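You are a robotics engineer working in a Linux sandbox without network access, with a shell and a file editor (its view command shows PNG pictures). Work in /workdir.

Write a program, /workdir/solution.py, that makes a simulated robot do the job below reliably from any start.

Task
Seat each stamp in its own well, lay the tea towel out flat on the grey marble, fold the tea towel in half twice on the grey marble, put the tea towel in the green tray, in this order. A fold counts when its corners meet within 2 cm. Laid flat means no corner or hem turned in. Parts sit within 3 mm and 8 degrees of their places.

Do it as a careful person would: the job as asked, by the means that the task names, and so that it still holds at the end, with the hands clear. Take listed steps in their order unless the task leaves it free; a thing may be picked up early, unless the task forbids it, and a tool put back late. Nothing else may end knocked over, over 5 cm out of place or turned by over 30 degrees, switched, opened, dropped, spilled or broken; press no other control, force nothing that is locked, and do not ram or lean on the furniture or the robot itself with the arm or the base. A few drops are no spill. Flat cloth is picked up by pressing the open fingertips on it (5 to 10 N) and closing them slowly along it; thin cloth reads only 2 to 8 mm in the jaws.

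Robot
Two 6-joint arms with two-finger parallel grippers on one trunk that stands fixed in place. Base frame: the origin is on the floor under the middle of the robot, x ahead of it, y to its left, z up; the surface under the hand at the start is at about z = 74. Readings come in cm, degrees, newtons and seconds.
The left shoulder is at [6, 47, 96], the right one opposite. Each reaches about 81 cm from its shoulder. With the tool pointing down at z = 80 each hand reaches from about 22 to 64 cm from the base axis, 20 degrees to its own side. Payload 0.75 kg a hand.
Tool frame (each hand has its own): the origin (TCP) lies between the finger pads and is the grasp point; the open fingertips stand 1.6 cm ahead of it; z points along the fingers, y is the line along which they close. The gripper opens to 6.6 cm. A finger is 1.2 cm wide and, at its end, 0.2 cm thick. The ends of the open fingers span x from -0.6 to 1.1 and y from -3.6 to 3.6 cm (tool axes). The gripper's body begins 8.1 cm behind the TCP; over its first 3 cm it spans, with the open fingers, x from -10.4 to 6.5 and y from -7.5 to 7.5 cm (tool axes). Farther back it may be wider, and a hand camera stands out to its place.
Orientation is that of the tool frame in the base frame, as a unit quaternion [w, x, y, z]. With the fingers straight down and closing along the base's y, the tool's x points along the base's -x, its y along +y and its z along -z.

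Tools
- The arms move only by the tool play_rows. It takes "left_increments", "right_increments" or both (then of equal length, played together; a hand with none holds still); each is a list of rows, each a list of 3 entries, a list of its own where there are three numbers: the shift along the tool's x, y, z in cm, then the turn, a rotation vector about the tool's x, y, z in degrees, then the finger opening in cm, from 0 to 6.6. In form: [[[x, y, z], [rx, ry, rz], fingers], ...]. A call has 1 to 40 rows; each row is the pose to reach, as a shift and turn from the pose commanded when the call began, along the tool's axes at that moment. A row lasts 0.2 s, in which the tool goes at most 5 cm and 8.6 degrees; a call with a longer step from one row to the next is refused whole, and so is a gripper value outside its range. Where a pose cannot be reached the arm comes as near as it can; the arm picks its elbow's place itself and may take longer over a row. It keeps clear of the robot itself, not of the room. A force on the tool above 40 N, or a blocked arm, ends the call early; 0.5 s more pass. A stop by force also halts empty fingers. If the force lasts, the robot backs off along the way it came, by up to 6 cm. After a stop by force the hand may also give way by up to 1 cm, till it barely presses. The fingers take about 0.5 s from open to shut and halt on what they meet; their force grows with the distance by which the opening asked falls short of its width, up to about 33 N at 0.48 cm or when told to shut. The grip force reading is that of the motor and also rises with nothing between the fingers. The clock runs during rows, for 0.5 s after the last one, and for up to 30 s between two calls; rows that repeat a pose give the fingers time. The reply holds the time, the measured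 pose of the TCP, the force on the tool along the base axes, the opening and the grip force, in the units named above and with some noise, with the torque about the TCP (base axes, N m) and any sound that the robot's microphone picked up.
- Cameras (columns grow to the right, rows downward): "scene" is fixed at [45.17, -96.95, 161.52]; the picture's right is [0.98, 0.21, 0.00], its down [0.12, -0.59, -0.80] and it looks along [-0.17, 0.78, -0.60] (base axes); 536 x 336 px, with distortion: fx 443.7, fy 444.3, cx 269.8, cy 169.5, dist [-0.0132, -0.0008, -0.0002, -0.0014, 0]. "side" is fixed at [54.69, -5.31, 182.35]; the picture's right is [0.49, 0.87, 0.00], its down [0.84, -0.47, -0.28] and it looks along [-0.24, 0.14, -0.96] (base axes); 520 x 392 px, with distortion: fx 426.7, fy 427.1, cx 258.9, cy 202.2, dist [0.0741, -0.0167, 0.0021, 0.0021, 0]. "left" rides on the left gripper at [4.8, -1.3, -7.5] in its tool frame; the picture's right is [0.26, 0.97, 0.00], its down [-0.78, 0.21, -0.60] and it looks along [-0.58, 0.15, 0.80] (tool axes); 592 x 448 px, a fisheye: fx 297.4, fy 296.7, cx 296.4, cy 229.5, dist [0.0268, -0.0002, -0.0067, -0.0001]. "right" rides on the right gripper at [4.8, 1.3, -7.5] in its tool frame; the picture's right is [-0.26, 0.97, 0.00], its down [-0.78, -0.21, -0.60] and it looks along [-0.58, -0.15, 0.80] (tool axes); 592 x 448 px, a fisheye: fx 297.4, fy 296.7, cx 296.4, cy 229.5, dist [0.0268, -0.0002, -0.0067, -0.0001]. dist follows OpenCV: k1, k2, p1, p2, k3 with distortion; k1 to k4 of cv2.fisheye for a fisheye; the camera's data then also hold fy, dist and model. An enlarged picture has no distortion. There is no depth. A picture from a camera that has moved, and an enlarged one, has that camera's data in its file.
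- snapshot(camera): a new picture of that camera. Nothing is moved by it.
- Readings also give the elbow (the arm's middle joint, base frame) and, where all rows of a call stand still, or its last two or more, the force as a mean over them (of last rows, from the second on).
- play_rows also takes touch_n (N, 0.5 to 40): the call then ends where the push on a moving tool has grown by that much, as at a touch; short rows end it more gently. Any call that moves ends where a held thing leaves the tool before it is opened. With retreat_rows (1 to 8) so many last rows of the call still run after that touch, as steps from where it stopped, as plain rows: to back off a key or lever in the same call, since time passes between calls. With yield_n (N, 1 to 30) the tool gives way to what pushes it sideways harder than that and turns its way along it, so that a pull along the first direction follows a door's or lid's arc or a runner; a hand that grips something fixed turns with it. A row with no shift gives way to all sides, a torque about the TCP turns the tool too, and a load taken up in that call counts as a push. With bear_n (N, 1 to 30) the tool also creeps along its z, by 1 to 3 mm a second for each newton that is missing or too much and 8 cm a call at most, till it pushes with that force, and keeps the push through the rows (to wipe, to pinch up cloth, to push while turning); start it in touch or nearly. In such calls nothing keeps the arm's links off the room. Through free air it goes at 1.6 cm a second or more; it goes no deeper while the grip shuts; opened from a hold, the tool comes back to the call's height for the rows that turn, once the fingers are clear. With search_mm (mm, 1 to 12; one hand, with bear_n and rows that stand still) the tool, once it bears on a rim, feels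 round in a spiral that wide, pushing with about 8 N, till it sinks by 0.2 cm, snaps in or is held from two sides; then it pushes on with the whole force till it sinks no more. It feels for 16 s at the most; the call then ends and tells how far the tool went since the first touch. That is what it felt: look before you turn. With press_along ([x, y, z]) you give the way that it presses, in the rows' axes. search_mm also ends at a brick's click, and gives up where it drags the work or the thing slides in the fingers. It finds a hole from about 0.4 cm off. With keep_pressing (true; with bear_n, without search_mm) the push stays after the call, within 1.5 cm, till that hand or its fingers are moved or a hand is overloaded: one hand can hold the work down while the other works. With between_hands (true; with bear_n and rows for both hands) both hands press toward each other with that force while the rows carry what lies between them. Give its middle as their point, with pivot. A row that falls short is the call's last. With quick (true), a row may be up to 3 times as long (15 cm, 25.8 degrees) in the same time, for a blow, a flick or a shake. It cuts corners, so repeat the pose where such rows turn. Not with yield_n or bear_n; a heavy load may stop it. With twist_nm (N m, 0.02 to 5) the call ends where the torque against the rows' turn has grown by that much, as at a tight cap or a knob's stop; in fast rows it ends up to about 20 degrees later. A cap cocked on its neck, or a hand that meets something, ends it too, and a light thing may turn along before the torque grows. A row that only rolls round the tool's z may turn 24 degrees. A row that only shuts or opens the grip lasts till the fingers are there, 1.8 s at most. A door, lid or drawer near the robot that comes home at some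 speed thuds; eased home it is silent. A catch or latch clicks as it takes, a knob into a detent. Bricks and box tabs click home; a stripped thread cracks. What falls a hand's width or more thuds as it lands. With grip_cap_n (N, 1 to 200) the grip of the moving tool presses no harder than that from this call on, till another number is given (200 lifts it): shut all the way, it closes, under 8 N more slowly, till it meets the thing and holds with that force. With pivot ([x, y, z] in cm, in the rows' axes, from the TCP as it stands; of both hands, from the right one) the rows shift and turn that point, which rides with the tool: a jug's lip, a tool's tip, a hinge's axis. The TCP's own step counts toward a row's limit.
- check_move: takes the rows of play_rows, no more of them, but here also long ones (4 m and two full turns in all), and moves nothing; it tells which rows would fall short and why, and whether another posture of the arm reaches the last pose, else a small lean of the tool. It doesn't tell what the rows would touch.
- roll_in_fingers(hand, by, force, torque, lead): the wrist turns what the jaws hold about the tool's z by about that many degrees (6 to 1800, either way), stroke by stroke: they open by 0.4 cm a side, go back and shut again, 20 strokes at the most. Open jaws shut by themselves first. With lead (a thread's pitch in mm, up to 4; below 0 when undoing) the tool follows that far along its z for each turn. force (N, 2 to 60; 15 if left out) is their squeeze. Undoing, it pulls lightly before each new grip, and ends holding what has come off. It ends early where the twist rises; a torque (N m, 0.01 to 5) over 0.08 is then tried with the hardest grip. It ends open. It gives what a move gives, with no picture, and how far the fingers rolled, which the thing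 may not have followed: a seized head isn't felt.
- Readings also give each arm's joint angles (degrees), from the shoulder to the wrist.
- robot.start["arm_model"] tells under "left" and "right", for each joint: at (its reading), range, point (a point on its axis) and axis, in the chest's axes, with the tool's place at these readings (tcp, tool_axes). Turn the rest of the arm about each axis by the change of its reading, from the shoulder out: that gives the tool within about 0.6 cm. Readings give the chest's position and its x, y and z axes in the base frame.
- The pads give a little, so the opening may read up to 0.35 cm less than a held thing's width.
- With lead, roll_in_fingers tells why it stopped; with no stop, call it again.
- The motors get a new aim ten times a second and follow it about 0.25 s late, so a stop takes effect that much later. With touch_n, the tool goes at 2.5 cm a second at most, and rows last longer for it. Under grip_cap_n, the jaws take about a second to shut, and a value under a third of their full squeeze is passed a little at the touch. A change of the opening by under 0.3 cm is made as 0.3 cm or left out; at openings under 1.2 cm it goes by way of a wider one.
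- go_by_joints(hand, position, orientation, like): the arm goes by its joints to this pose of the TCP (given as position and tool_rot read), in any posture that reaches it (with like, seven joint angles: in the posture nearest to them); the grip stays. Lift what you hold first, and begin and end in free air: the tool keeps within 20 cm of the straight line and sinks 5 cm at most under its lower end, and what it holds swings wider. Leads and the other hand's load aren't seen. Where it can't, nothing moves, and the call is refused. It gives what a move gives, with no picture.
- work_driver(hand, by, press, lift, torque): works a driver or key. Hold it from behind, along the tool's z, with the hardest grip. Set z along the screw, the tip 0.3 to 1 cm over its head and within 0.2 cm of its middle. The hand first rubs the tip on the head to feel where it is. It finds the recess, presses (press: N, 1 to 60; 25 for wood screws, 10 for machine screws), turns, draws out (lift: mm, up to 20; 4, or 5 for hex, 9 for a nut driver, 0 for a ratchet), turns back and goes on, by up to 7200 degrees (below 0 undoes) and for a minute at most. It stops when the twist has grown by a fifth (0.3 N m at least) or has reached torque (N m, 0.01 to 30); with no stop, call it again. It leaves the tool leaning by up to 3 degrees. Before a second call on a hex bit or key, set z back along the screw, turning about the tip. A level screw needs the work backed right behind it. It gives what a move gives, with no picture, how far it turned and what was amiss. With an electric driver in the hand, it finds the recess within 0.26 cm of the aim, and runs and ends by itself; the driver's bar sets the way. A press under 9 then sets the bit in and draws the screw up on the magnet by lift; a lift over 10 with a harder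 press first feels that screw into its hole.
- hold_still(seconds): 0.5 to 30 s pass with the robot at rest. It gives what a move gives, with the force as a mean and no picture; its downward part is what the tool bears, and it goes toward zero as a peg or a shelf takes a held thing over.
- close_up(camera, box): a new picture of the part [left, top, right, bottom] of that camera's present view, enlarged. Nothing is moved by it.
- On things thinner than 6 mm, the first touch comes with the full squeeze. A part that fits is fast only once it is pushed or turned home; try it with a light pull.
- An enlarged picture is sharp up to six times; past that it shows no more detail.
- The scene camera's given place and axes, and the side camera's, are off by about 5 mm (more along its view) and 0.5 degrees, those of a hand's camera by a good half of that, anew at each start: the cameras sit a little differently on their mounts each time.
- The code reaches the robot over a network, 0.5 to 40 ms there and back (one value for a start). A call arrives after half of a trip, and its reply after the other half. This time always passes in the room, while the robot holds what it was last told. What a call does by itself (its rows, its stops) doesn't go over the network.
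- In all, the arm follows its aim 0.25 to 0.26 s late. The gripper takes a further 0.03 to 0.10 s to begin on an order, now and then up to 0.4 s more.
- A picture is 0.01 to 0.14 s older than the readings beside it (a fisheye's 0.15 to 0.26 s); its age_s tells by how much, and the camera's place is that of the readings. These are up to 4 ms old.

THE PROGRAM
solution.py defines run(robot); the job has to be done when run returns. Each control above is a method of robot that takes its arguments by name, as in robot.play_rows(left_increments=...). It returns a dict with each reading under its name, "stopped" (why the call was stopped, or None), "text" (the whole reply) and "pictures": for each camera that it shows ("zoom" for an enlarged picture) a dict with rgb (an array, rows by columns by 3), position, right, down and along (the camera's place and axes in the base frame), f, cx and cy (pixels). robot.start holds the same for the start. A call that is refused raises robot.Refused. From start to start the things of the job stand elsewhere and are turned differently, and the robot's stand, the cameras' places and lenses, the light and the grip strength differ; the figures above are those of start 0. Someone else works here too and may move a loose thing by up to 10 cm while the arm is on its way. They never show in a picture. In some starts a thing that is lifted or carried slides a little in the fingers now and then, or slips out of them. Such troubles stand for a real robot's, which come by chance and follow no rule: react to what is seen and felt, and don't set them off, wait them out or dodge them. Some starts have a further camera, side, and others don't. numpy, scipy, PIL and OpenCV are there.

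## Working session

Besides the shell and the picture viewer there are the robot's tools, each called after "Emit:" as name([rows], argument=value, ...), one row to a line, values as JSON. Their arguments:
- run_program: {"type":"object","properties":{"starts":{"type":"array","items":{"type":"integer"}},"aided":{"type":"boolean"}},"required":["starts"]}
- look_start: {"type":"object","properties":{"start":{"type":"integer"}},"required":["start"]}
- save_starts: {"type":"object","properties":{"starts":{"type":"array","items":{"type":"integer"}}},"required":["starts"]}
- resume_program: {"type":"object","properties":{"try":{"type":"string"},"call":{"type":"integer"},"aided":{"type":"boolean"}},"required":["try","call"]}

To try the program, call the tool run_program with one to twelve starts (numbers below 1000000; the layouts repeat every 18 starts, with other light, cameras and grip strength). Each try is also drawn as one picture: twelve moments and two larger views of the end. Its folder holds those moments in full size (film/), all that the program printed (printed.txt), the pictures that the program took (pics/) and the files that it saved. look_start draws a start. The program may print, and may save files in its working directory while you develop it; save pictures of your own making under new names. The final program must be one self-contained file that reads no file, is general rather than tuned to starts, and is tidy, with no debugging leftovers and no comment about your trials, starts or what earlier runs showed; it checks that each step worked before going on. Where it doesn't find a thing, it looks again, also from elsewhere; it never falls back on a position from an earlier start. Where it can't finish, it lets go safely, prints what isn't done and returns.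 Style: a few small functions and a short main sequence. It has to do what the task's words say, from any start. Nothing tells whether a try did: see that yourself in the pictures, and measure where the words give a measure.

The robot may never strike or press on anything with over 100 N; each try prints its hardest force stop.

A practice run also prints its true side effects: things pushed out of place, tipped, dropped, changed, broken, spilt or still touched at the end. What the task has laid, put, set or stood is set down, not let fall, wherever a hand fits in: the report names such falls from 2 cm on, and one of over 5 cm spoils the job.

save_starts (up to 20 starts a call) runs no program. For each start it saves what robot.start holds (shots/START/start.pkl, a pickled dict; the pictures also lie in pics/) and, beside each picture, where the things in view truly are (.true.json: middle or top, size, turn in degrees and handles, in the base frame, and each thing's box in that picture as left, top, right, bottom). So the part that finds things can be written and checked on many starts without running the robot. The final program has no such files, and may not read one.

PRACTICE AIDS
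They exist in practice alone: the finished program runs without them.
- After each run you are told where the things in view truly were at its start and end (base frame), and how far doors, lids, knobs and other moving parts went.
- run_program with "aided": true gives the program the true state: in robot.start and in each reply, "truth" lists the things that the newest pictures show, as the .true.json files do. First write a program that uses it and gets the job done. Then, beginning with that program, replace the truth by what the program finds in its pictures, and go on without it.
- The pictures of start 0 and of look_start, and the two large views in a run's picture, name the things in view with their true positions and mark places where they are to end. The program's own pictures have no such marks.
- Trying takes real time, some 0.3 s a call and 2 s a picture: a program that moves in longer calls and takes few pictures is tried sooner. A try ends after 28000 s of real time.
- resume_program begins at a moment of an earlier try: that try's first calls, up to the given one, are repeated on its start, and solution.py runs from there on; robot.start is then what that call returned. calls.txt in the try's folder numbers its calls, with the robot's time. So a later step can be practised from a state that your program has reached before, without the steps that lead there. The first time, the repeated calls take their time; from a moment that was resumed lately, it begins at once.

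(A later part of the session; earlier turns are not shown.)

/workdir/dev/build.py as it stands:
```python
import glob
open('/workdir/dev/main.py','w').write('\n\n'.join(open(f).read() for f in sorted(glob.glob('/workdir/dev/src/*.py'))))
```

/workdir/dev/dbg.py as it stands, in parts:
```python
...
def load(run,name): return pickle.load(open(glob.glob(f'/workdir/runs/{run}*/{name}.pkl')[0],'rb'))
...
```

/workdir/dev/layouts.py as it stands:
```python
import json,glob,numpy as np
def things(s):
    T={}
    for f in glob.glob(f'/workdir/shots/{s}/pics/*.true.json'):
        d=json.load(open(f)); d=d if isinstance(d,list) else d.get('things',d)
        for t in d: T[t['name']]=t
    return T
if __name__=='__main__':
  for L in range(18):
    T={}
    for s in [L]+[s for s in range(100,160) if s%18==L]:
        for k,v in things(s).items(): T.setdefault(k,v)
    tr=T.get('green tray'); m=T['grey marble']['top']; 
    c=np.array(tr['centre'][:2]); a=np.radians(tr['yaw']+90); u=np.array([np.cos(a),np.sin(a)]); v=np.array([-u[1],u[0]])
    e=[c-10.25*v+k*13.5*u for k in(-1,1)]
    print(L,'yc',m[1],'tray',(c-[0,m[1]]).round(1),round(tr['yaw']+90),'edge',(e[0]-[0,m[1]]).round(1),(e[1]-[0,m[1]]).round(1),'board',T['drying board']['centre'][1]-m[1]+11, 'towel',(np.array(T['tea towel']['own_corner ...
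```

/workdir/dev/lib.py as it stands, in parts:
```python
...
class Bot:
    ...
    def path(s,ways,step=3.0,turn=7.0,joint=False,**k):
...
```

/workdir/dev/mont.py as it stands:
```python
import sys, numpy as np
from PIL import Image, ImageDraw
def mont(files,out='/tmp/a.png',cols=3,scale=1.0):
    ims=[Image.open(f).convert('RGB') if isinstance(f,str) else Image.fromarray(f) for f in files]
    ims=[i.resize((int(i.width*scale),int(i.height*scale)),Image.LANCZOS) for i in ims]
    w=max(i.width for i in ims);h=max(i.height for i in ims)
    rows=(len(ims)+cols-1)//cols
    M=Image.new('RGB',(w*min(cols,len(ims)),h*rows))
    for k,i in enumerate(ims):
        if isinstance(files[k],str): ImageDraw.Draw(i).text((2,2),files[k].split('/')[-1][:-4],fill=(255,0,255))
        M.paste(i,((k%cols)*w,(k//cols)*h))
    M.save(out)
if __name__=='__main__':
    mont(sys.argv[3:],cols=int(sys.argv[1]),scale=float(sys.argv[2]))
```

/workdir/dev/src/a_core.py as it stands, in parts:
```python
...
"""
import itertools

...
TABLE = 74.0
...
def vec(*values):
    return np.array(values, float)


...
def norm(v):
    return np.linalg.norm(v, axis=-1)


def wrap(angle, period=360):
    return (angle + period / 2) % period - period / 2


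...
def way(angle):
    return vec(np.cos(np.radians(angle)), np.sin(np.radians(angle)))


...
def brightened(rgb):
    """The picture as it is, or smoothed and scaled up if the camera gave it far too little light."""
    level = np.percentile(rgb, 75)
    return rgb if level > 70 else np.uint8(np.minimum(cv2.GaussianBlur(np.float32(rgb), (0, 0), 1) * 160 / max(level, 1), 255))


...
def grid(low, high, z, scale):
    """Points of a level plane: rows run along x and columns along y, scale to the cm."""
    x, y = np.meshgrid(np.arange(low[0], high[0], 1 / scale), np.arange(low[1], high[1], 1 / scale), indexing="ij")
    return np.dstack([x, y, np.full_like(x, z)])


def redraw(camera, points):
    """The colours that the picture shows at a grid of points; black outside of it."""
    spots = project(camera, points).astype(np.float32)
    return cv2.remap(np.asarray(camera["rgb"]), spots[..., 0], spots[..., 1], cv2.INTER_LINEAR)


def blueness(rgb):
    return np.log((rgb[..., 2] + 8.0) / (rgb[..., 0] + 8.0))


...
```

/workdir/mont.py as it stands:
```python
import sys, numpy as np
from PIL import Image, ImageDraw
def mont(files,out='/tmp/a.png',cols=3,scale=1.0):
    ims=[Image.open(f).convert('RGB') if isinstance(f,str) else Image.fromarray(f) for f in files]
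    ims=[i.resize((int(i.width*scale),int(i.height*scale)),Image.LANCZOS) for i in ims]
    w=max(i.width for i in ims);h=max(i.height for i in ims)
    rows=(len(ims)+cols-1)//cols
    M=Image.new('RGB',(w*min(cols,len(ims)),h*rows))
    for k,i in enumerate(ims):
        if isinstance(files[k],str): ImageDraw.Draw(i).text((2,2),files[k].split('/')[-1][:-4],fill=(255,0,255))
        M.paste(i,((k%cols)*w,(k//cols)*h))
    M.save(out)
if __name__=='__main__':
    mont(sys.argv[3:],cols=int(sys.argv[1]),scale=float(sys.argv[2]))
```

Emit:
resume_program(try="047_start13", call=158, aided=true)

```text
start 13: the program ran to its end; ended at 320 s after 13 calls; force stops 0; side effects: none; picture: runs/050_start13/film.png
truly, at the start (base frame, cm): round biscuit stamp middle [28.0, -28.7, 77.2], turned -90.0 degrees; square biscuit stamp middle [34.5, -14.3, 77.2], turned -65.0 degrees; six-sided biscuit stamp middle [40.4, -13.6, 77.2], turned 109.0 degrees; oval biscuit stamp middle [34.5, -21.5, 77.2], turned -40.0 degrees; three-sided biscuit stamp middle [35.0, -29.1, 77.2], turned -125.0 degrees; diamond biscuit stamp middle [28.0, -14.3, 77.2], turned -120.0 degrees; oblong biscuit stamp middle [40.7, -21.5, 77.2], turned -80.0 degrees; tea towel middle [41.3, 16.9, 75.7], its own corners [[40.6, 2.8, 74.1], [47.1, 16.2, 74.1], [35.8, 28.5, 74.1], [44.8, 20.7, 77.6]], 21% lying open; grey marble top [41.0, 15.0, 74.0], turned -90.0 degrees; towel tray top [40.9, 48.0, 74.4], turned -95.0 degrees; drying board middle [40.5, -21.5, 74.5], turned -90.0 degrees; green tray middle [40.9, 48.0, 75.1], turned -95.0 degrees; stamp holder middle [50.8, -21.5, 75.8], turned -90.0 degrees; skinning box front clip middle [37.0, -35.1, 74.6], turned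 to 0.0 degrees (shut 0.0, open 90.0)
truly, at the end (base frame, cm): round biscuit stamp middle [28.0, -28.7, 77.2], turned -90.0 degrees; square biscuit stamp middle [34.5, -14.3, 77.2], turned -65.0 degrees; six-sided biscuit stamp middle [40.4, -13.6, 77.2], turned 109.0 degrees; oval biscuit stamp middle [34.5, -21.5, 77.2], turned -40.0 degrees; three-sided biscuit stamp middle [35.0, -29.1, 77.2], turned -125.0 degrees; diamond biscuit stamp middle [28.0, -14.3, 77.2], turned -120.0 degrees; oblong biscuit stamp middle [40.7, -21.5, 77.2], turned -80.0 degrees; tea towel middle [43.9, 48.5, 75.2], its own corners [[36.6, 38.8, 74.5], [33.7, 41.2, 75.3], [33.9, 40.1, 75.3], [34.9, 40.1, 74.5]], 24% lying open; grey marble top [41.0, 15.0, 74.0], turned -90.0 degrees; towel tray top [40.9, 48.0, 74.4], turned -95.0 degrees; green tray middle [40.9, 48.0, 75.1], turned -95.0 degrees; grid middle [30.5, -64.0, 76.4], turned -90.0 degrees; yellow t-shirt middle [65.4, 49.7, 77.1], its own corners (two of the hem, then the upper outer ends) [[68.6, 50.8, 74.9], [66.0, 51.5, 74.1], [59.6, 58.3, 74.1], [68.1, 39.7, 74.2]], the middle of its top edge [61.0, 48.0, 74.2], 21% lying open; red setting ring middle [40.5, 72.5, 74.5], turned -90.0 degrees; skinning box back clip middle [37.0, -49.9, 74.6], turned to 0.0 degrees (shut 0.0, open 90.0); skinning box right clip middle [26.7, -42.5, 74.6], turned to 0.0 degrees (shut 0.0, open 90.0)
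truly, parts that move: skinning box front clip turns from 0 (shut) to 90 (open) degrees: 0 at the start, 0 to 0 on the way, 0 at the end; skinning box back clip turns from 0 (shut) to 90 (open) degrees: 0 at the start, 0 to 0 on the way, 0 at the end; skinning box right clip turns from 0 (shut) to 90 (open) degrees: 0 at the start, 0 to 0 on the way, 0 at the end
```

```bash
cd /workdir; cat runs/050*/log.txt | cut -c1-200; python3 dev/mont.py 2 0.8 runs/050*/dbg/*.jpg runs/050*/pics/*scene.png
```

```text
resumed /workdir/runs/047_start13/cp_fold2.pkl
VARIANT 3 03:51:29
   towel pinched [[34.9, 9.1, 74.1], [32.7, 10.0, 74.8], [32.7, 9.4, 74.8], [33.4, 9.3, 74.2]] 0.21 top 77.8
[297.9s/43s] p left at [47.16 16.56 75.97] off [0. 0. 0.] F[-3.2, 3.2, 13.2] gap 0.64 q[ 36  46  77   0  56 -53]
   towel hang [[36.3, 7.5, 86.3], [33.6, 9.6, 83.8], [33.5, 8.5, 83.9], [35.7, 8.5, 84.4]] 0.09 top 100.8
[301.5s/57s] up left at [36.07 16.88 99.33] off [0. 0. 0.] F[2.1, -0.3, -6.2] gap 0.62 q[ 45  14  84   0  82 -45]
   towel touch [[24.9, 39.9, 80.2], [22.5, 42.2, 77.6], [22.5, 41.1, 77.7], [24.6, 40.9, 78.3]] 0.08 top 94.6
   towel down [[36.6, 38.8, 74.5], [33.7, 41.2, 75.3], [34.0, 40.1, 75.3], [35.0, 40.1, 74.6]] 0.22 top 79.6
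   towel released [[36.6, 38.8, 74.5], [33.7, 41.2, 75.3], [33.9, 40.1, 75.3], [34.9, 40.1, 74.5]] 0.24 top 78.2
   meet 03/12 2.1 1.1 01/23 3.8 1.3 02/13 3.1 1.8
   tray  {'centre': [40.9, 48.0, 75.1], 'yaw': -95.0, 'tilt': 0, 'foot_top_z': [74.0, 76.2]}
   towel  [[36.6, 38.8, 74.5], [33.7, 41.2, 75.3], [33.9, 40.1, 75.3], [34.9, 40.1, 74.5]] 0.24 top 78.2
CHECKPOINT tray call 171 time 320.5
```

View /tmp/a.png

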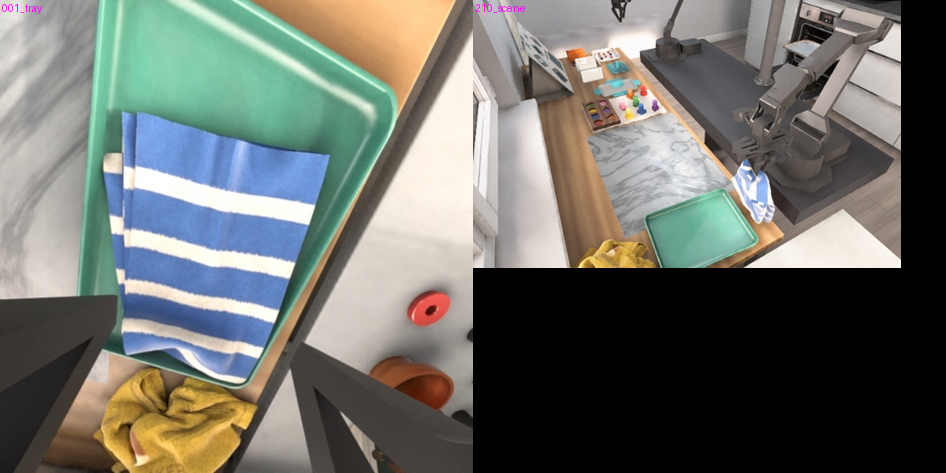

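```bash
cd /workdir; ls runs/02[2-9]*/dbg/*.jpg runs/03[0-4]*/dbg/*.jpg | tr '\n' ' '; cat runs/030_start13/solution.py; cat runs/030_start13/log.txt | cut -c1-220
```

```text
runs/022_start0/dbg/001_heap.jpg runs/022_start0/dbg/002_c0.jpg runs/022_start0/dbg/003_tip.jpg runs/022_start13/dbg/001_heap.jpg runs/022_start13/dbg/002_c0.jpg runs/022_start13/dbg/003_tip.jpg runs/022_start2/dbg/001_heap.jpg runs/022_start2/dbg/002_c0.jpg runs/022_start2/dbg/003_tip.jpg runs/022_start5/dbg/001_heap.jpg runs/022_start5/dbg/002_c0.jpg runs/022_start5/dbg/003_tip.jpg runs/022_start8/dbg/001_heap.jpg runs/022_start8/dbg/002_c0.jpg runs/022_start8/dbg/003_tip.jpg runs/022_start9/dbg/001_heap.jpg runs/022_start9/dbg/002_c0.jpg runs/022_start9/dbg/003_tip.jpg runs/026_start0/dbg/001_rim.jpg runs/026_start0/dbg/002_rim.jpg runs/026_start0/dbg/003_rim.jpg runs/027_start2/dbg/001_T.jpg runs/027_start2/dbg/002_diag.jpg runs/027_start2/dbg/003_T.jpg runs/028_start2/dbg/001_laid.jpg runs/028_start2/dbg/002_T.jpg runs/029_start2/dbg/001_above.jpg runs/029_start2/dbg/002_shut.jpg runs/030_start13/dbg/001_T.jpg runs/030_start13/dbg/002_laid.jpg runs/030_start13/dbg/003_T.jpg runs/031_start13/dbg/001_T.jpg runs/031_start13/dbg/002_T.jpg runs/031_start13/dbg/003_laid.jpg runs/031_start13/dbg/004_T.jpg runs/032_start13/dbg/001_laid.jpg runs/033_start13/dbg/001_laid.jpg runs/034_start13/dbg/001_laid.jpg import sys; sys.path.insert(0,'/workdir/dev')
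from dbg import *
def P(h,p,yaw=None): return (p,upright(h,p,yaw),None)
def run(robot):
    a,cp=begin(robot); yc=cp['yc']
    h='right'; c=corners(a)[1]
    T=Towel(view_from_above(a,h,c,92,0,around(c,12,1)),c-12,c+12); F=T.corners(); save('T',draw_towel(T,F,corners(a)))
    s,p,l,w=min(F,key=lambda f:norm(f[1]-c[:2])); print(s,p,l,w)
    spot=p+1.7*l+0.8*w; turn,lean=pinch_turn(h,spot,bearing(w)); print(lean)
    pinch(a,h,spot,turn); show(a,'pinched',h)
    a.shift(h,vec(0,0,5)); show(a,'up',h); towel(a); a.recover_aim(h)
    if min(a.gap(h) for h in HANDS)<0.05: return
    x=30
    a.follow({'left':[P('left',vec(x,yc+12,114),-90)],'right':[P('right',vec(x,yc-20,114),90)]},step=2); show(a,'both','left','right'); towel(a)
    for span in np.arange(33.5,48,1.5):
        a.follow({'left':[P('left',vec(x,yc-20+span,114),-90)]}); now=norm(a.pose('left')[0]-a.pose('right')[0])
        print(span,'true',now.round(2),[a.gap(h) for h in HANDS],a.read['left_force'],a.read['right_force'],norm(corners(a)[0]-corners(a)[1]))
        if span-now>1.3: break
    towel(a); a.robot.snapshot(camera='scene')
    span=min(now-1,42); a.follow({'left':[P('left',vec(x,yc-20+span-2,114),-90)]}); checkpoint(a,'taut',yc=yc)
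    for name,d,n in (('z',vec(0,0,4),1),('x',vec(4,0,0),2),('x3',vec(4,0,0),3)):
        g={h:a.goal(h)[0] for h in HANDS}
        a.follow({h:[(g[h]+d*k*n,None,None) for k in (1,0,1,0,1,0)] for h in HANDS},step=4.3); a.wait(1.5); towel(a,name); a.robot.snapshot(camera='scene')
    a.follow({'left':[P('left',vec(21,yc-22+span,107),-90),P('left',vec(51,yc-22+span,78),-90),P('left',vec(53,yc-22+span,76.2),-90)],'right':[P('right',vec(21,yc-22,107),90),P('right',vec(51,yc-22,78),90),P('right',vec(53,yc-22,76.2),90)]},step=2)
    show(a,'laid','left','right'); towel(a)
    a.follow({h:[(None,None,3),(a.goal(h)[0]+[0,0,8],None,None),(None,None,OPEN)] for h in HANDS},step=2)
    a.park('right')
    area=np.array([[x,yc+y,74] for x in (21,61) for y in (-26,0,26)],float)
    pic=overlook(a,area); shot(a,'laid',pic); towel(a)
    T=Towel(pic,area[0]-2,area[-1]+2); F=T.corners(); save('T',draw_towel(T,F,corners(a)))
    checkpoint(a,'laid',yc=yc)
resumed /workdir/runs/022_start13/cp_trail.pkl
0.833445698021499 [37.37  7.07] [0. 1.] [-1.  0.]
16
[96.1s/177s] pinched right at [36.7   8.72 76.02] off [0. 0. 0.] F[-2.9, -3.9, 10.6] gap 0.87 q[ 59  65  40   9  61 -35]
[97.7s/184s] up right at [36.86  8.59 81.08] off [ 0.15 -0.13  0.06] F[-2.6, -3.5, -6.3] gap 0.25 q[ 58  61  39   9  66 -34]
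   towel  [[42.1, 18.1, 106.3], [37.6, 6.8, 80.5], [26.5, 10.2, 74.1], [39.3, 15.3, 89.4]] 0.13 top 106.7
[102.1s/197s] both left at [ 30.22  26.99 113.84] off [ 0.22 -0.01 -0.16] F[1.5, -0.8, -5.7] gap 0.3 q[ 40  -7  83   0 104 -50] right at [ 29.96  -4.95 113.54] off [-0.04  0.05 -0.46] F[-7.9, -14.6, -10.6] gap 0.25 q[ 60
   towel  [[30.6, 25.9, 112.0], [30.6, -6.7, 113.3], [29.3, -7.4, 93.0], [34.3, 22.3, 97.3]] 0.16 top 113.5
33.5 true 33.4 [0.3, 0.25] [8.5, -7.6, 7.6] [-4.1, -7.4, -5.1] 33.928896239046736
35.0 true 34.9 [0.3, 0.25] [7.5, -6.8, 7.7] [-4.6, -7.4, -4.9] 35.520275899829386
36.5 true 36.34 [0.3, 0.25] [8.0, -6.8, 6.3] [-4.4, -5.9, -4.0] 37.01958940885218
38.0 true 37.73 [0.3, 0.25] [8.6, -6.5, 5.1] [-3.3, -6.3, -3.6] 38.21321760857099
39.5 true 39.41 [0.18, 0.25] [8.0, -5.2, 4.5] [-3.4, -6.1, -4.1] 40.6002463046716
41.0 true 40.46 [0.18, 0.25] [8.5, -10.1, 6.0] [-4.2, -3.3, -3.7] 41.700479613548815
42.5 true 41.12 [0.18, 0.23] [8.1, -14.0, 6.9] [-5.6, -1.3, -6.4] 42.40200466959081
   towel  [[30.5, 36.2, 113.2], [30.1, -6.2, 113.1], [25.0, -5.6, 93.5], [30.1, 31.6, 82.4]] 0.12 top 113.2
CHECKPOINT taut call 78 time 109.6
   towel z [[30.7, 32.5, 113.2], [30.5, -6.8, 113.4], [26.4, -6.8, 93.6], [29.0, 29.2, 82.1]] 0.14 top 113.4
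   towel x [[30.7, 32.6, 113.2], [30.6, -6.7, 113.1], [27.0, -8.6, 93.5], [27.8, 29.4, 82.1]] 0.14 top 113.2
   towel x3 [[30.8, 32.4, 113.4], [30.5, -6.8, 113.2], [26.9, -8.2, 93.4], [28.9, 29.5, 82.1]] 0.14 top 113.4
[133.6s/323s] laid left at [53.38 33.12 76.75] off [ 0.38 -0.    0.55] F[-13.1, 1.9, 8.4] gap 0.21 q[ 16  42  83   0  54 -74] right at [53.1  -6.63 76.73] off [0.1  0.37 0.53] F[4.6, 3.5, 7.3] gap 0.23 q[ 41  63  43   0 
   towel  [[53.9, 32.6, 76.4], [53.7, -8.5, 76.6], [37.8, -12.9, 75.8], [24.7, 28.3, 74.1]] 0.74 top 76.8
   towel  [[54.7, 34.4, 76.0], [54.8, -8.4, 75.4], [37.6, -12.8, 75.1], [24.8, 28.3, 74.1]] 0.78 top 76.4
CHECKPOINT laid call 94 time 144.4
```

```bash
cd /workdir; python3 dev/mont.py 4 0.62 runs/022_start{2,5,8,13}/dbg/001_heap.jpg runs/022_start{2,5,8,13}/dbg/003_tip.jpg runs/027_start2/dbg/002_diag.jpg runs/028_start2/dbg/001_laid.jpg runs/030_start13/dbg/002_laid.jpg runs/034_start13/dbg/001_laid.jpg; grep -h "towel" runs/022_start{2,5,8,9,13}/log.txt | cut -c1-150; cat runs/022_start13/solution.py
```

```text
   towel  [[39.0, 15.1, 74.1], [43.9, 29.3, 74.1], [32.1, 39.6, 74.1], [32.9, 31.1, 76.6]] 0.2 top 79.9
   towel  [[39.9, 15.3, 79.5], [43.9, 29.3, 74.1], [32.1, 39.6, 74.1], [32.4, 31.2, 76.2]] 0.2 top 81.0
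   towel  [[29.5, 5.2, 129.4], [25.4, 7.5, 86.8], [29.9, 8.3, 74.8], [31.8, 6.4, 98.8]] 0.09 top 129.4
   towel  [[40.6, 25.2, 106.8], [32.3, 17.5, 74.2], [30.8, 7.5, 74.1], [38.5, 24.2, 77.0]] 0.2 top 106.9
   towel  [[40.6, 25.3, 106.6], [32.3, 17.5, 74.2], [30.8, 7.5, 74.1], [38.5, 24.2, 76.8]] 0.21 top 106.7
   towel  [[42.6, 0.1, 74.1], [46.3, 14.8, 74.1], [33.3, 25.6, 74.1], [31.4, 11.6, 74.2]] 0.23 top 82.4
   towel  [[44.4, -0.1, 78.8], [46.3, 14.8, 74.1], [33.3, 25.6, 74.1], [31.4, 11.6, 74.2]] 0.22 top 82.4
   towel  [[30.0, -2.0, 129.2], [29.8, -4.7, 87.0], [24.3, 2.3, 75.5], [29.0, 0.4, 98.3]] 0.09 top 129.2
   towel  [[41.7, 17.8, 106.4], [40.9, 8.8, 74.2], [25.7, -2.9, 74.7], [40.7, 14.0, 76.8]] 0.17 top 106.4
   towel  [[41.7, 17.9, 106.1], [40.9, 8.8, 74.2], [25.7, -2.9, 74.7], [40.6, 14.0, 76.5]] 0.17 top 106.1
   towel  [[38.2, -7.8, 74.1], [41.7, 5.4, 74.1], [28.4, 16.1, 74.1], [32.7, 9.0, 77.0]] 0.21 top 80.0
   towel  [[39.3, -7.9, 79.3], [41.7, 5.4, 74.1], [28.4, 16.1, 74.1], [32.5, 9.0, 77.0]] 0.2 top 79.9
   towel  [[29.8, -1.7, 129.5], [22.3, -5.9, 87.7], [28.1, 6.5, 75.7], [28.0, -4.4, 99.0]] 0.09 top 129.5
   towel  [[41.2, 17.9, 106.6], [31.2, 5.5, 74.1], [29.0, 7.1, 74.1], [32.2, 17.1, 77.4]] 0.16 top 106.9
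   towel  [[41.2, 18.0, 106.3], [31.2, 5.5, 74.1], [29.0, 7.1, 74.1], [32.3, 17.1, 77.2]] 0.16 top 106.7
   towel  [[38.7, 8.0, 74.1], [43.0, 22.6, 74.1], [29.7, 32.1, 74.1], [35.6, 23.5, 77.4]] 0.2 top 79.5
   towel  [[40.0, 7.9, 74.1], [43.0, 22.6, 74.1], [29.7, 32.1, 74.1], [35.6, 23.4, 77.4]] 0.2 top 79.5
   towel  [[40.0, 7.9, 74.1], [43.0, 22.6, 74.1], [29.7, 32.1, 74.1], [35.6, 23.4, 77.4]] 0.2 top 79.5
   towel  [[40.0, 7.9, 74.1], [43.0, 22.6, 74.1], [29.7, 32.1, 74.1], [35.6, 23.4, 77.4]] 0.2 top 79.5
   towel  [[40.0, 7.9, 74.1], [43.0, 22.6, 74.1], [29.7, 32.1, 74.1], [35.6, 23.4, 77.4]] 0.2 top 79.5
   towel  [[40.6, 2.8, 74.1], [47.1, 16.2, 74.1], [35.8, 28.5, 74.1], [44.8, 20.7, 77.6]] 0.21 top 79.0
   towel  [[42.6, 2.8, 78.7], [47.1, 16.2, 74.1], [35.8, 28.5, 74.1], [44.9, 20.7, 77.5]] 0.2 top 82.2
   towel  [[30.3, -2.1, 129.4], [30.8, -4.8, 87.3], [25.9, 4.7, 80.2], [27.5, -4.8, 112.0]] 0.07 top 129.5
   towel  [[42.0, 18.0, 106.7], [37.6, 6.8, 75.5], [25.6, 9.5, 74.1], [39.9, 15.9, 89.5]] 0.15 top 107.2
   towel  [[42.0, 18.1, 106.5], [37.7, 6.9, 75.5], [25.6, 9.5, 74.1], [39.9, 15.3, 89.6]] 0.15 top 107.0
import sys; sys.path.insert(0,'/workdir/dev')
from dbg import *
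def run(robot):
    a,cp=begin(robot)
    views=main.calibrate(a); keep('views',views)
    yc=thing(robot.start,'grey marble')['top'][1]
    area=np.array([[x,yc+y,74] for x in (21,61) for y in (-26,0,26)],float)
    shot(a,'heap',overlook(a,area)); show(a,'over','left'); towel(a); checkpoint(a,'heap',yc=yc)
    c=corners(a)[0]
    shot(a,'c0',view_from_above(a,'left',c,90,0,around(c,6,1)))
    spot=c[:2]+[1.2,1.2]
    turn,lean=min((pinch_turn('left',spot,b) for b in (0,90)),key=lambda t:t[1]); print('lean',lean)
    pinch(a,'left',spot,turn); show(a,'pinched','left')
    a.shift('left',vec(0,0,5),step=1.5); show(a,'up','left'); towel(a)
    land=vec(29,max(yc-18,0))
    P=lambda p,least=0:(p,upright('left',p,least=least),None)
    a.follow({'left':[P(at(c,100),20),P(at(land,130))]}); a.wait(1); show(a,'hang','left'); towel(a); checkpoint(a,'hang',yc=yc)
    a.robot.snapshot(camera='scene')
    d=way(60)
    a.follow({'left':[P(at(land+22*d,108),30)]},step=2); show(a,'trail','left'); towel(a)
    C=corners(a); c=C[2]
    shot(a,'tip',view_from_above(a,'right',c,92,0,around(c,10,1))); towel(a)
    a.robot.snapshot(camera='scene')
    checkpoint(a,'trail',yc=yc)
```

View /tmp/a.png

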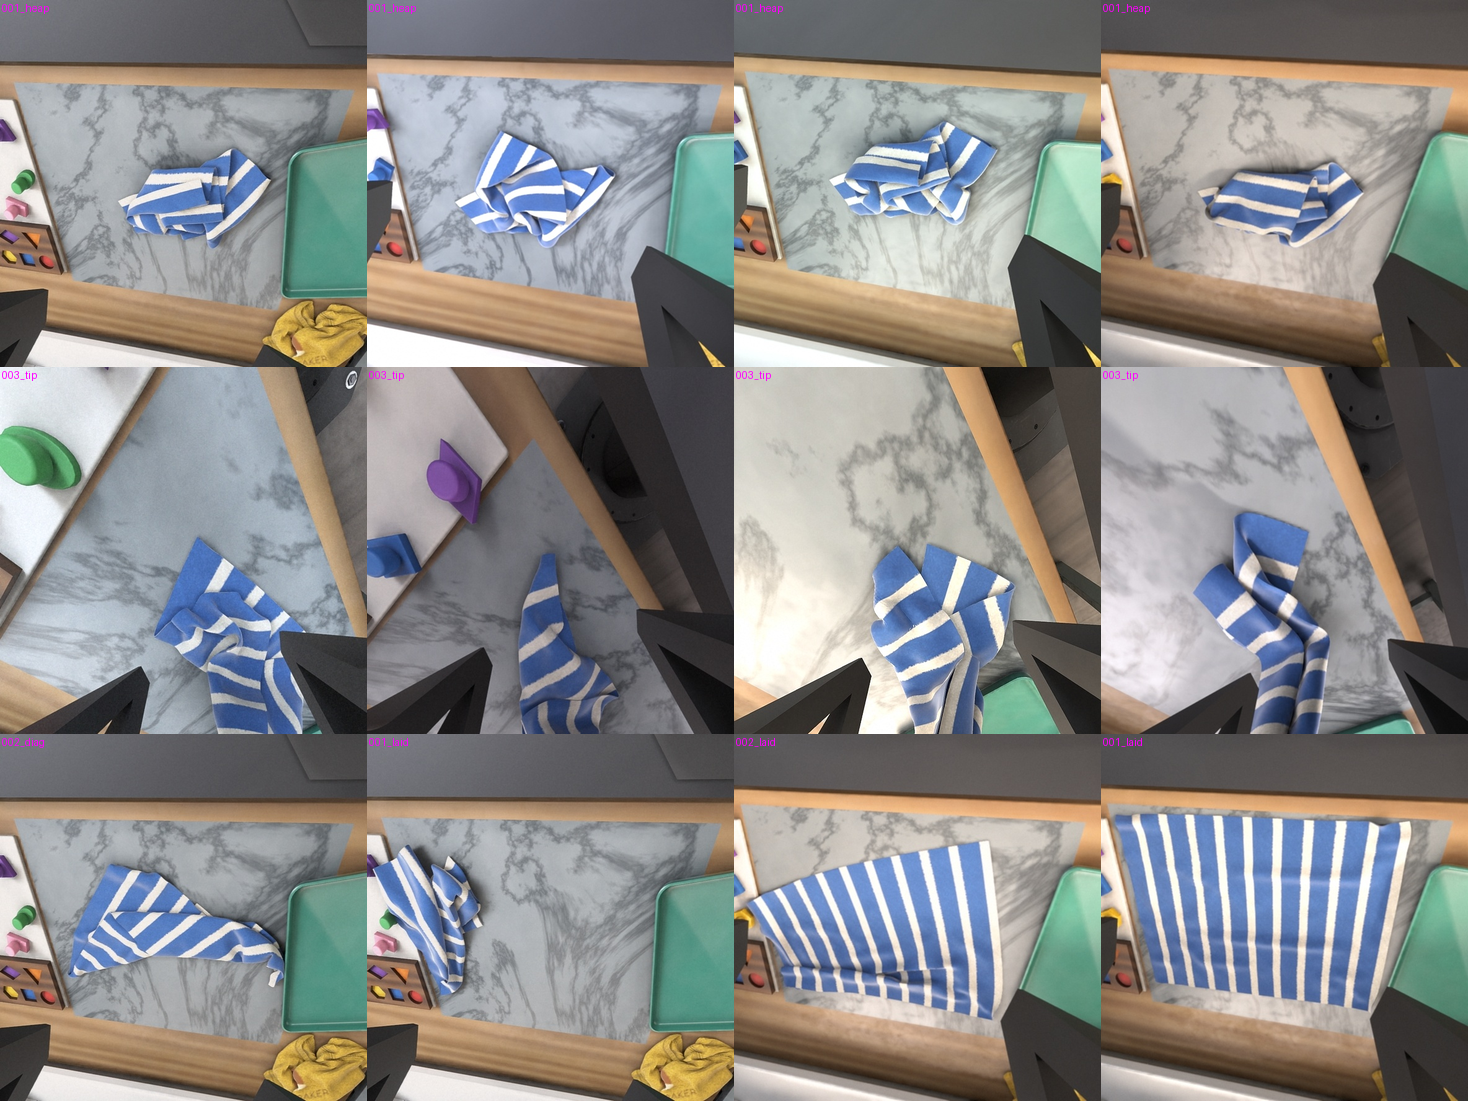

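```bash
cd /workdir
cat > dev/src/d_clothsee.py <<'E'
# ---------------------------------------------------------------- seeing marble, tray and towel

MARBLE, TRAY, TRAY_RIM, TRAY_FLOOR = vec(38, 50), vec(27, 20.5), TABLE + 2.2, TABLE + 0.4
LENGTH, WIDTH, BLUE_STRIPE, WHITE_STRIPE = 44.0, 30.2, 3.2, 1.2
WORKTOP = vec(12, -40), vec(72, 80)
SCALE = 6

Corner = namedtuple("Corner", "score place along across")


def disc(radius):
    return cv2.getStructuringElement(cv2.MORPH_ELLIPSE, (2 * round(radius * SCALE) + 1,) * 2)


def largest(mask):
    parts, count = ndimage.label(mask)
    return parts == 1 + np.argmax(np.bincount(parts.ravel(), minlength=2)[1:])


def rectangle(places):
    """Middle, size and bearing of the long side of the smallest rectangle round some places."""
    middle, size, angle = cv2.minAreaRect(np.float32(places[:, :2]))
    return vec(*middle), vec(max(size), min(size)), wrap(angle + 90 * (size[1] > size[0]), 180)


def see_marble(picture):
    """Middle of the marble, as the oblong with the best border of grey against wood; None if there is none."""
    points = grid(*WORKTOP, TABLE, SCALE)
    rgb = redraw(picture, points)
    warmth = np.where(rgb.max(2) > 40, np.clip(-blueness(rgb), -0.05, 0.45), 0.15)
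    rows, columns = np.int32(MARBLE * SCALE)
    border = np.pad(np.pad(np.zeros((rows - 2 * SCALE, columns - 2 * SCALE)), SCALE, constant_values=-1), SCALE, constant_values=1)
    contrast = cv2.filter2D(warmth, -1, border - border.mean() * np.abs(border) / np.abs(border).mean()) / (border > 0).sum()
    return points[np.unravel_index(contrast.argmax(), contrast.shape)][:2] if contrast.max() > 0.06 else None


def see_tray(picture):
    """Middle, size and bearing of the largest green thing; None if there is none."""
    points = grid(*WORKTOP, TRAY_RIM, SCALE)
    red, green, blue = np.moveaxis(np.log(cv2.GaussianBlur(redraw(picture, points), (0, 0), 1) + np.float32(8)), 2, 0)
    mask = largest(ndimage.binary_opening((green - red > 0.17) & (green - blue > 0.12 * (green - red)), disc(0.4)))
    return rectangle(points[mask]) if mask.sum() > 60 * SCALE ** 2 else None


class Towel:
    """The towel as a picture shows it on the worktop, between two corners of a box."""

    def __init__(self, picture, low, high, height=TABLE):
        self.points = grid(low, high, height + 0.1, SCALE)
        self.rgb = cv2.GaussianBlur(redraw(picture, self.points), (0, 0), 0.7)
        level = np.log(self.rgb + np.float32(8))
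        tint = np.minimum(level[..., 2] - level[..., 0], 3 * (level[..., 2] - level[..., 1]))
        grey = (np.abs(tint) < 0.25) & (self.rgb.min(2) > 40)
        cast, light = (np.median(values[grey]) if grey.any() else 0 for values in (tint, self.rgb.max(2)))
        self.hidden = ndimage.binary_opening(self.rgb.max(2) <= 0.35 * light, disc(0.4))
        blue = ndimage.binary_opening((tint > cast + 0.25) & (level[..., 1] > level[..., 0]) & ~self.hidden, disc(0.3))
        self.shape = ndimage.binary_fill_holes(largest(cv2.morphologyEx(np.uint8(blue), cv2.MORPH_CLOSE, disc(1.2))))
        self.blue = blue & self.shape
        self.places = self.points[self.shape][:, :2]

    def corners(self):
        """What looks most like corners of its blue part, best first, with the ways along the long and the short side."""
        if len(self.places) < 5 * SCALE ** 2:
            return []
        u, v = np.meshgrid(np.arange(-2.9, 7, 0.4), np.arange(-1.9, 4, 0.4), indexing="ij")
        inside = (u > 0) & (v > 0)
        stripe = inside & (u % (BLUE_STRIPE + WHITE_STRIPE) < BLUE_STRIPE)
        near = np.exp(-np.hypot(u, v) / 4)
        weights = sum(share * part * near / near[part].sum() for share, part in ((1, stripe), (-0.3, inside & ~stripe), (-1.5, ~inside)))
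        blue = np.pad(np.float32(self.blue), 9 * SCALE)
        covered = np.pad(np.float32(self.shape | self.hidden), 9 * SCALE, constant_values=1)
        edge = max(cv2.findContours(np.uint8(self.shape), cv2.RETR_EXTERNAL, cv2.CHAIN_APPROX_NONE)[0], key=len)[:, 0, ::-1]
        turns, scores = list(itertools.product(range(0, 360, 6), (90, -90))), []
        for angle, side in turns:
            offsets = np.int32(np.round(SCALE * (u[..., None] * way(angle) + v[..., None] * way(angle + side) + 9)))
            scores.append(sum(image[tuple(np.moveaxis(edge[:, None] + offsets[part], 2, 0))] @ weights[part]
                              for image, part in ((blue, inside), (covered, ~inside))))
        scores, places, found = np.array(scores), self.points[edge[:, 0], edge[:, 1], :2], []
        while scores.max() > 0.3:
            turn, spot = np.unravel_index(scores.argmax(), scores.shape)
            found.append(Corner(scores.max(), places[spot], way(turns[turn][0]), way(sum(turns[turn]))))
            scores[:, norm(places - places[spot]) < 4] = 0
        return found
E
sed -i 's/^import itertools$/import itertools\nfrom collections import namedtuple/' dev/src/a_core.py
python3 dev/build.py
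cat > dev/t2.py <<'E'
import sys; sys.path.insert(0,'/workdir/dev')
from dbg import *
from layouts import things
em=[];et=[]
for s in list(range(18))+list(range(100,160)):
    st=pickle.load(open(f'/workdir/shots/{s}/start.pkl','rb')); T=things(s); p=st['pictures']['scene']; p=dict(p,rgb=brightened(p['rgb']))
    m=see_marble(p); t=see_tray(p); M=T['grey marble']['top'][:2]; tr=T.get('green tray')
    e=None if m is None else m-M; f=None if t is None or tr is None else t[0]-tr['centre'][:2]
    if e is None or norm(e)>2 or f is None or norm(f)>3: print(s,e,f,t and t[1])
for f in sorted(glob.glob('/workdir/runs/0[2-4]*/dbg/*_heap.pkl')+glob.glob('/workdir/runs/0[2-4]*/dbg/*_laid.pkl')+glob.glob('/workdir/runs/0[4-5]*/dbg/*_tray.pkl')):
    d=pickle.load(open(f,'rb')); s=int(f.split('start')[1].split('/')[0]); T=things(s); m=see_marble(d['pic']); t=see_tray(d['pic'])
    print(f[14:],None if m is None else m-T['grey marble']['top'][:2], t and (t[0]-T['green tray']['centre'][:2],t[1],round(t[2]-T['green tray']['yaw']-90,1)) if 'green tray' in T else t)
E
python3 dev/t2.py
```

```text
1 [-0.   -0.17] None [27.25 21.06]
3 [ 0.17 -0.33] None [26.67 20.83]
4 [-0.   -0.67] None [24.52  5.4 ]
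5 [-0.67  1.17] [-12.63   0.15] [17.45  9.07]
6 [-0.17  0.17] None [27.13 20.65]
8 [-0.67 -0.  ] None [27.24 20.63]
9 [-0.33 -0.  ] None [27.04 20.69]
10 [-0.67 -0.5 ] None [25.14 20.22]
15 [-0.5  -0.33] None None
16 [0.17 1.5 ] None [26.73 20.52]
17 [-0.    0.67] [0.8  6.25] [25.67 10.5 ]
100 [0.5 2.5] [0.43 0.95] [26.67 20.5 ]
102 [-0.5  -2.33] [-0.55 -0.95] [27.37 21.51]
103 [0.67 1.33] None [26.61 20.48]
105 [-1.   -0.67] [-4.23  1.84] [30.59 15.97]
107 [0.33 2.83] [0.3  0.81] [26.19 20.19]Traceback (most recent call last):
  File "/workdir/dev/t2.py", line 7, in <module>
    m=see_marble(p); t=see_tray(p); M=T['grey marble']['top'][:2]; tr=T.get('green tray')
                                      ~^^^^^^^^^^^^^^^
KeyError: 'grey marble'
```

```bash
cd /workdir; cat > dev/t2.py <<'E'
import sys; sys.path.insert(0,'/workdir/dev')
from dbg import *
from layouts import things
def TT(s):
    T={}
    for k in [s%18]+[k for k in range(100,160) if k%18==s%18]:
        for n,v in things(k).items(): T.setdefault(n,v)
    return T
if __name__=='__main__':
  for s in list(range(18))+list(range(100,160)):
    st=pickle.load(open(f'/workdir/shots/{s}/start.pkl','rb')); T=TT(s); p=st['pictures']['scene']; p=dict(p,rgb=brightened(p['rgb']))
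    m=see_marble(p); M=T['grey marble']['top'][:2]
    e=None if m is None else m-M
    if e is None or norm(e)>2: print(s,e)
  for f in sorted(glob.glob('/workdir/runs/0[2-4]*/dbg/*_heap.pkl')+glob.glob('/workdir/runs/0[2-4]*/dbg/*_laid.pkl')+glob.glob('/workdir/runs/0[4-5]*/dbg/*_tray.pkl')):
    d=pickle.load(open(f,'rb')); s=int(f.split('start')[1].split('/')[0]); T=TT(s); m=see_marble(d['pic']); t=see_tray(d['pic'])
    print(f[14:],None if m is None else m-T['grey marble']['top'][:2], t and (t[0]-T['green tray']['centre'][:2],t[1],round(t[2]-T['green tray']['yaw']-90,1)) if 'green tray' in T else t)
E
python3 dev/t2.py
```

```text
100 [0.5 2.5]
102 [-0.5  -2.33]
107 [0.33 2.83]
115 [-0.67  3.  ]
123 [-0.83  1.83]
132 [-0.5 -2.5]
143 [-0.    2.17]
155 [-20.   -49.67]
022_start0/dbg/001_heap.pkl [-0.    0.83] (array([ 1.15, -5.85]), array([30.88, 14.55]), 25.4)
022_start13/dbg/001_heap.pkl [-0.33  0.17] (array([-0.94, -6.22]), array([26.85, 11.78]), 23.8)
022_start2/dbg/001_heap.pkl [-0.5  1. ] (array([-0.12, -1.86]), array([26.97, 15.58]), 0.5)
022_start5/dbg/001_heap.pkl [-0.17  0.83] (array([-0.63, -5.24]), array([25.89, 10.32]), 10.6)
022_start8/dbg/001_heap.pkl [0.67 0.33] (array([-2.09, -5.47]), array([22.8, 11.2]), 14.9)
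022_start9/dbg/001_heap.pkl None (array([-1.3 , -6.22]), array([27.36, 10.78]), 10.4)
028_start2/dbg/001_laid.pkl [-0.5  1. ] (array([-0.09, -1.94]), array([26.96, 15.44]), 0.1)
030_start13/dbg/002_laid.pkl [-0.33  0.33] (array([-0.58, -6.07]), array([27.63, 12.04]), 23.7)
031_start13/dbg/003_laid.pkl [-0.33  0.33] (array([ 0.73, -6.46]), array([29.88, 13.6 ]), 23.4)
032_start13/dbg/001_laid.pkl [-0.33  0.17] (array([-0.77, -6.17]), array([27.21, 11.85]), 23.6)
033_start13/dbg/001_laid.pkl [-0.33  0.33] (array([-0.67, -6.14]), array([27.42, 11.96]), 23.7)
034_start13/dbg/001_laid.pkl [-0.17  0.17] (array([-0.77, -6.21]), array([27.2 , 11.75]), 23.4)
048_start13/dbg/001_tray.pkl [-4.33 19.  ] (array([4.72, 1.25]), array([16.66, 16.6 ]), 0.0)
049_start13/dbg/001_tray.pkl [20.33 59.5 ] (array([-0.56, -0.17]), array([26.96, 20.44]), 0.1)
050_start13/dbg/001_tray.pkl [20.  59.5] (array([-3.32,  0.13]), array([21.61, 20.5 ]), 0.9)
```

```bash
cd /workdir; cat > dev/t3.py <<'E'
import sys; sys.path.insert(0,'/workdir/dev')
from dbg import *
from t2 import TT
ims=[]
for s in (2,5,8,9):
    d=pickle.load(open(f'/workdir/runs/022_start{s}/dbg/001_heap.pkl','rb')); T=TT(s); M=vec(*T['grey marble']['top'][:2])
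    pts=grid(M-[24,32],M+[24,40],74,8); im=redraw(d['pic'],pts).copy()
    cv2.rectangle(im,(7*8,5*8),(57*8,43*8),(255,0,0),1); cv2.imwrite(f'/tmp/m{s}.png',im[...,::-1])
E
python3 dev/t3.py; python3 dev/mont.py 2 1 /tmp/m2.png /tmp/m5.png /tmp/m8.png /tmp/m9.png
```

```text
(no output)
```

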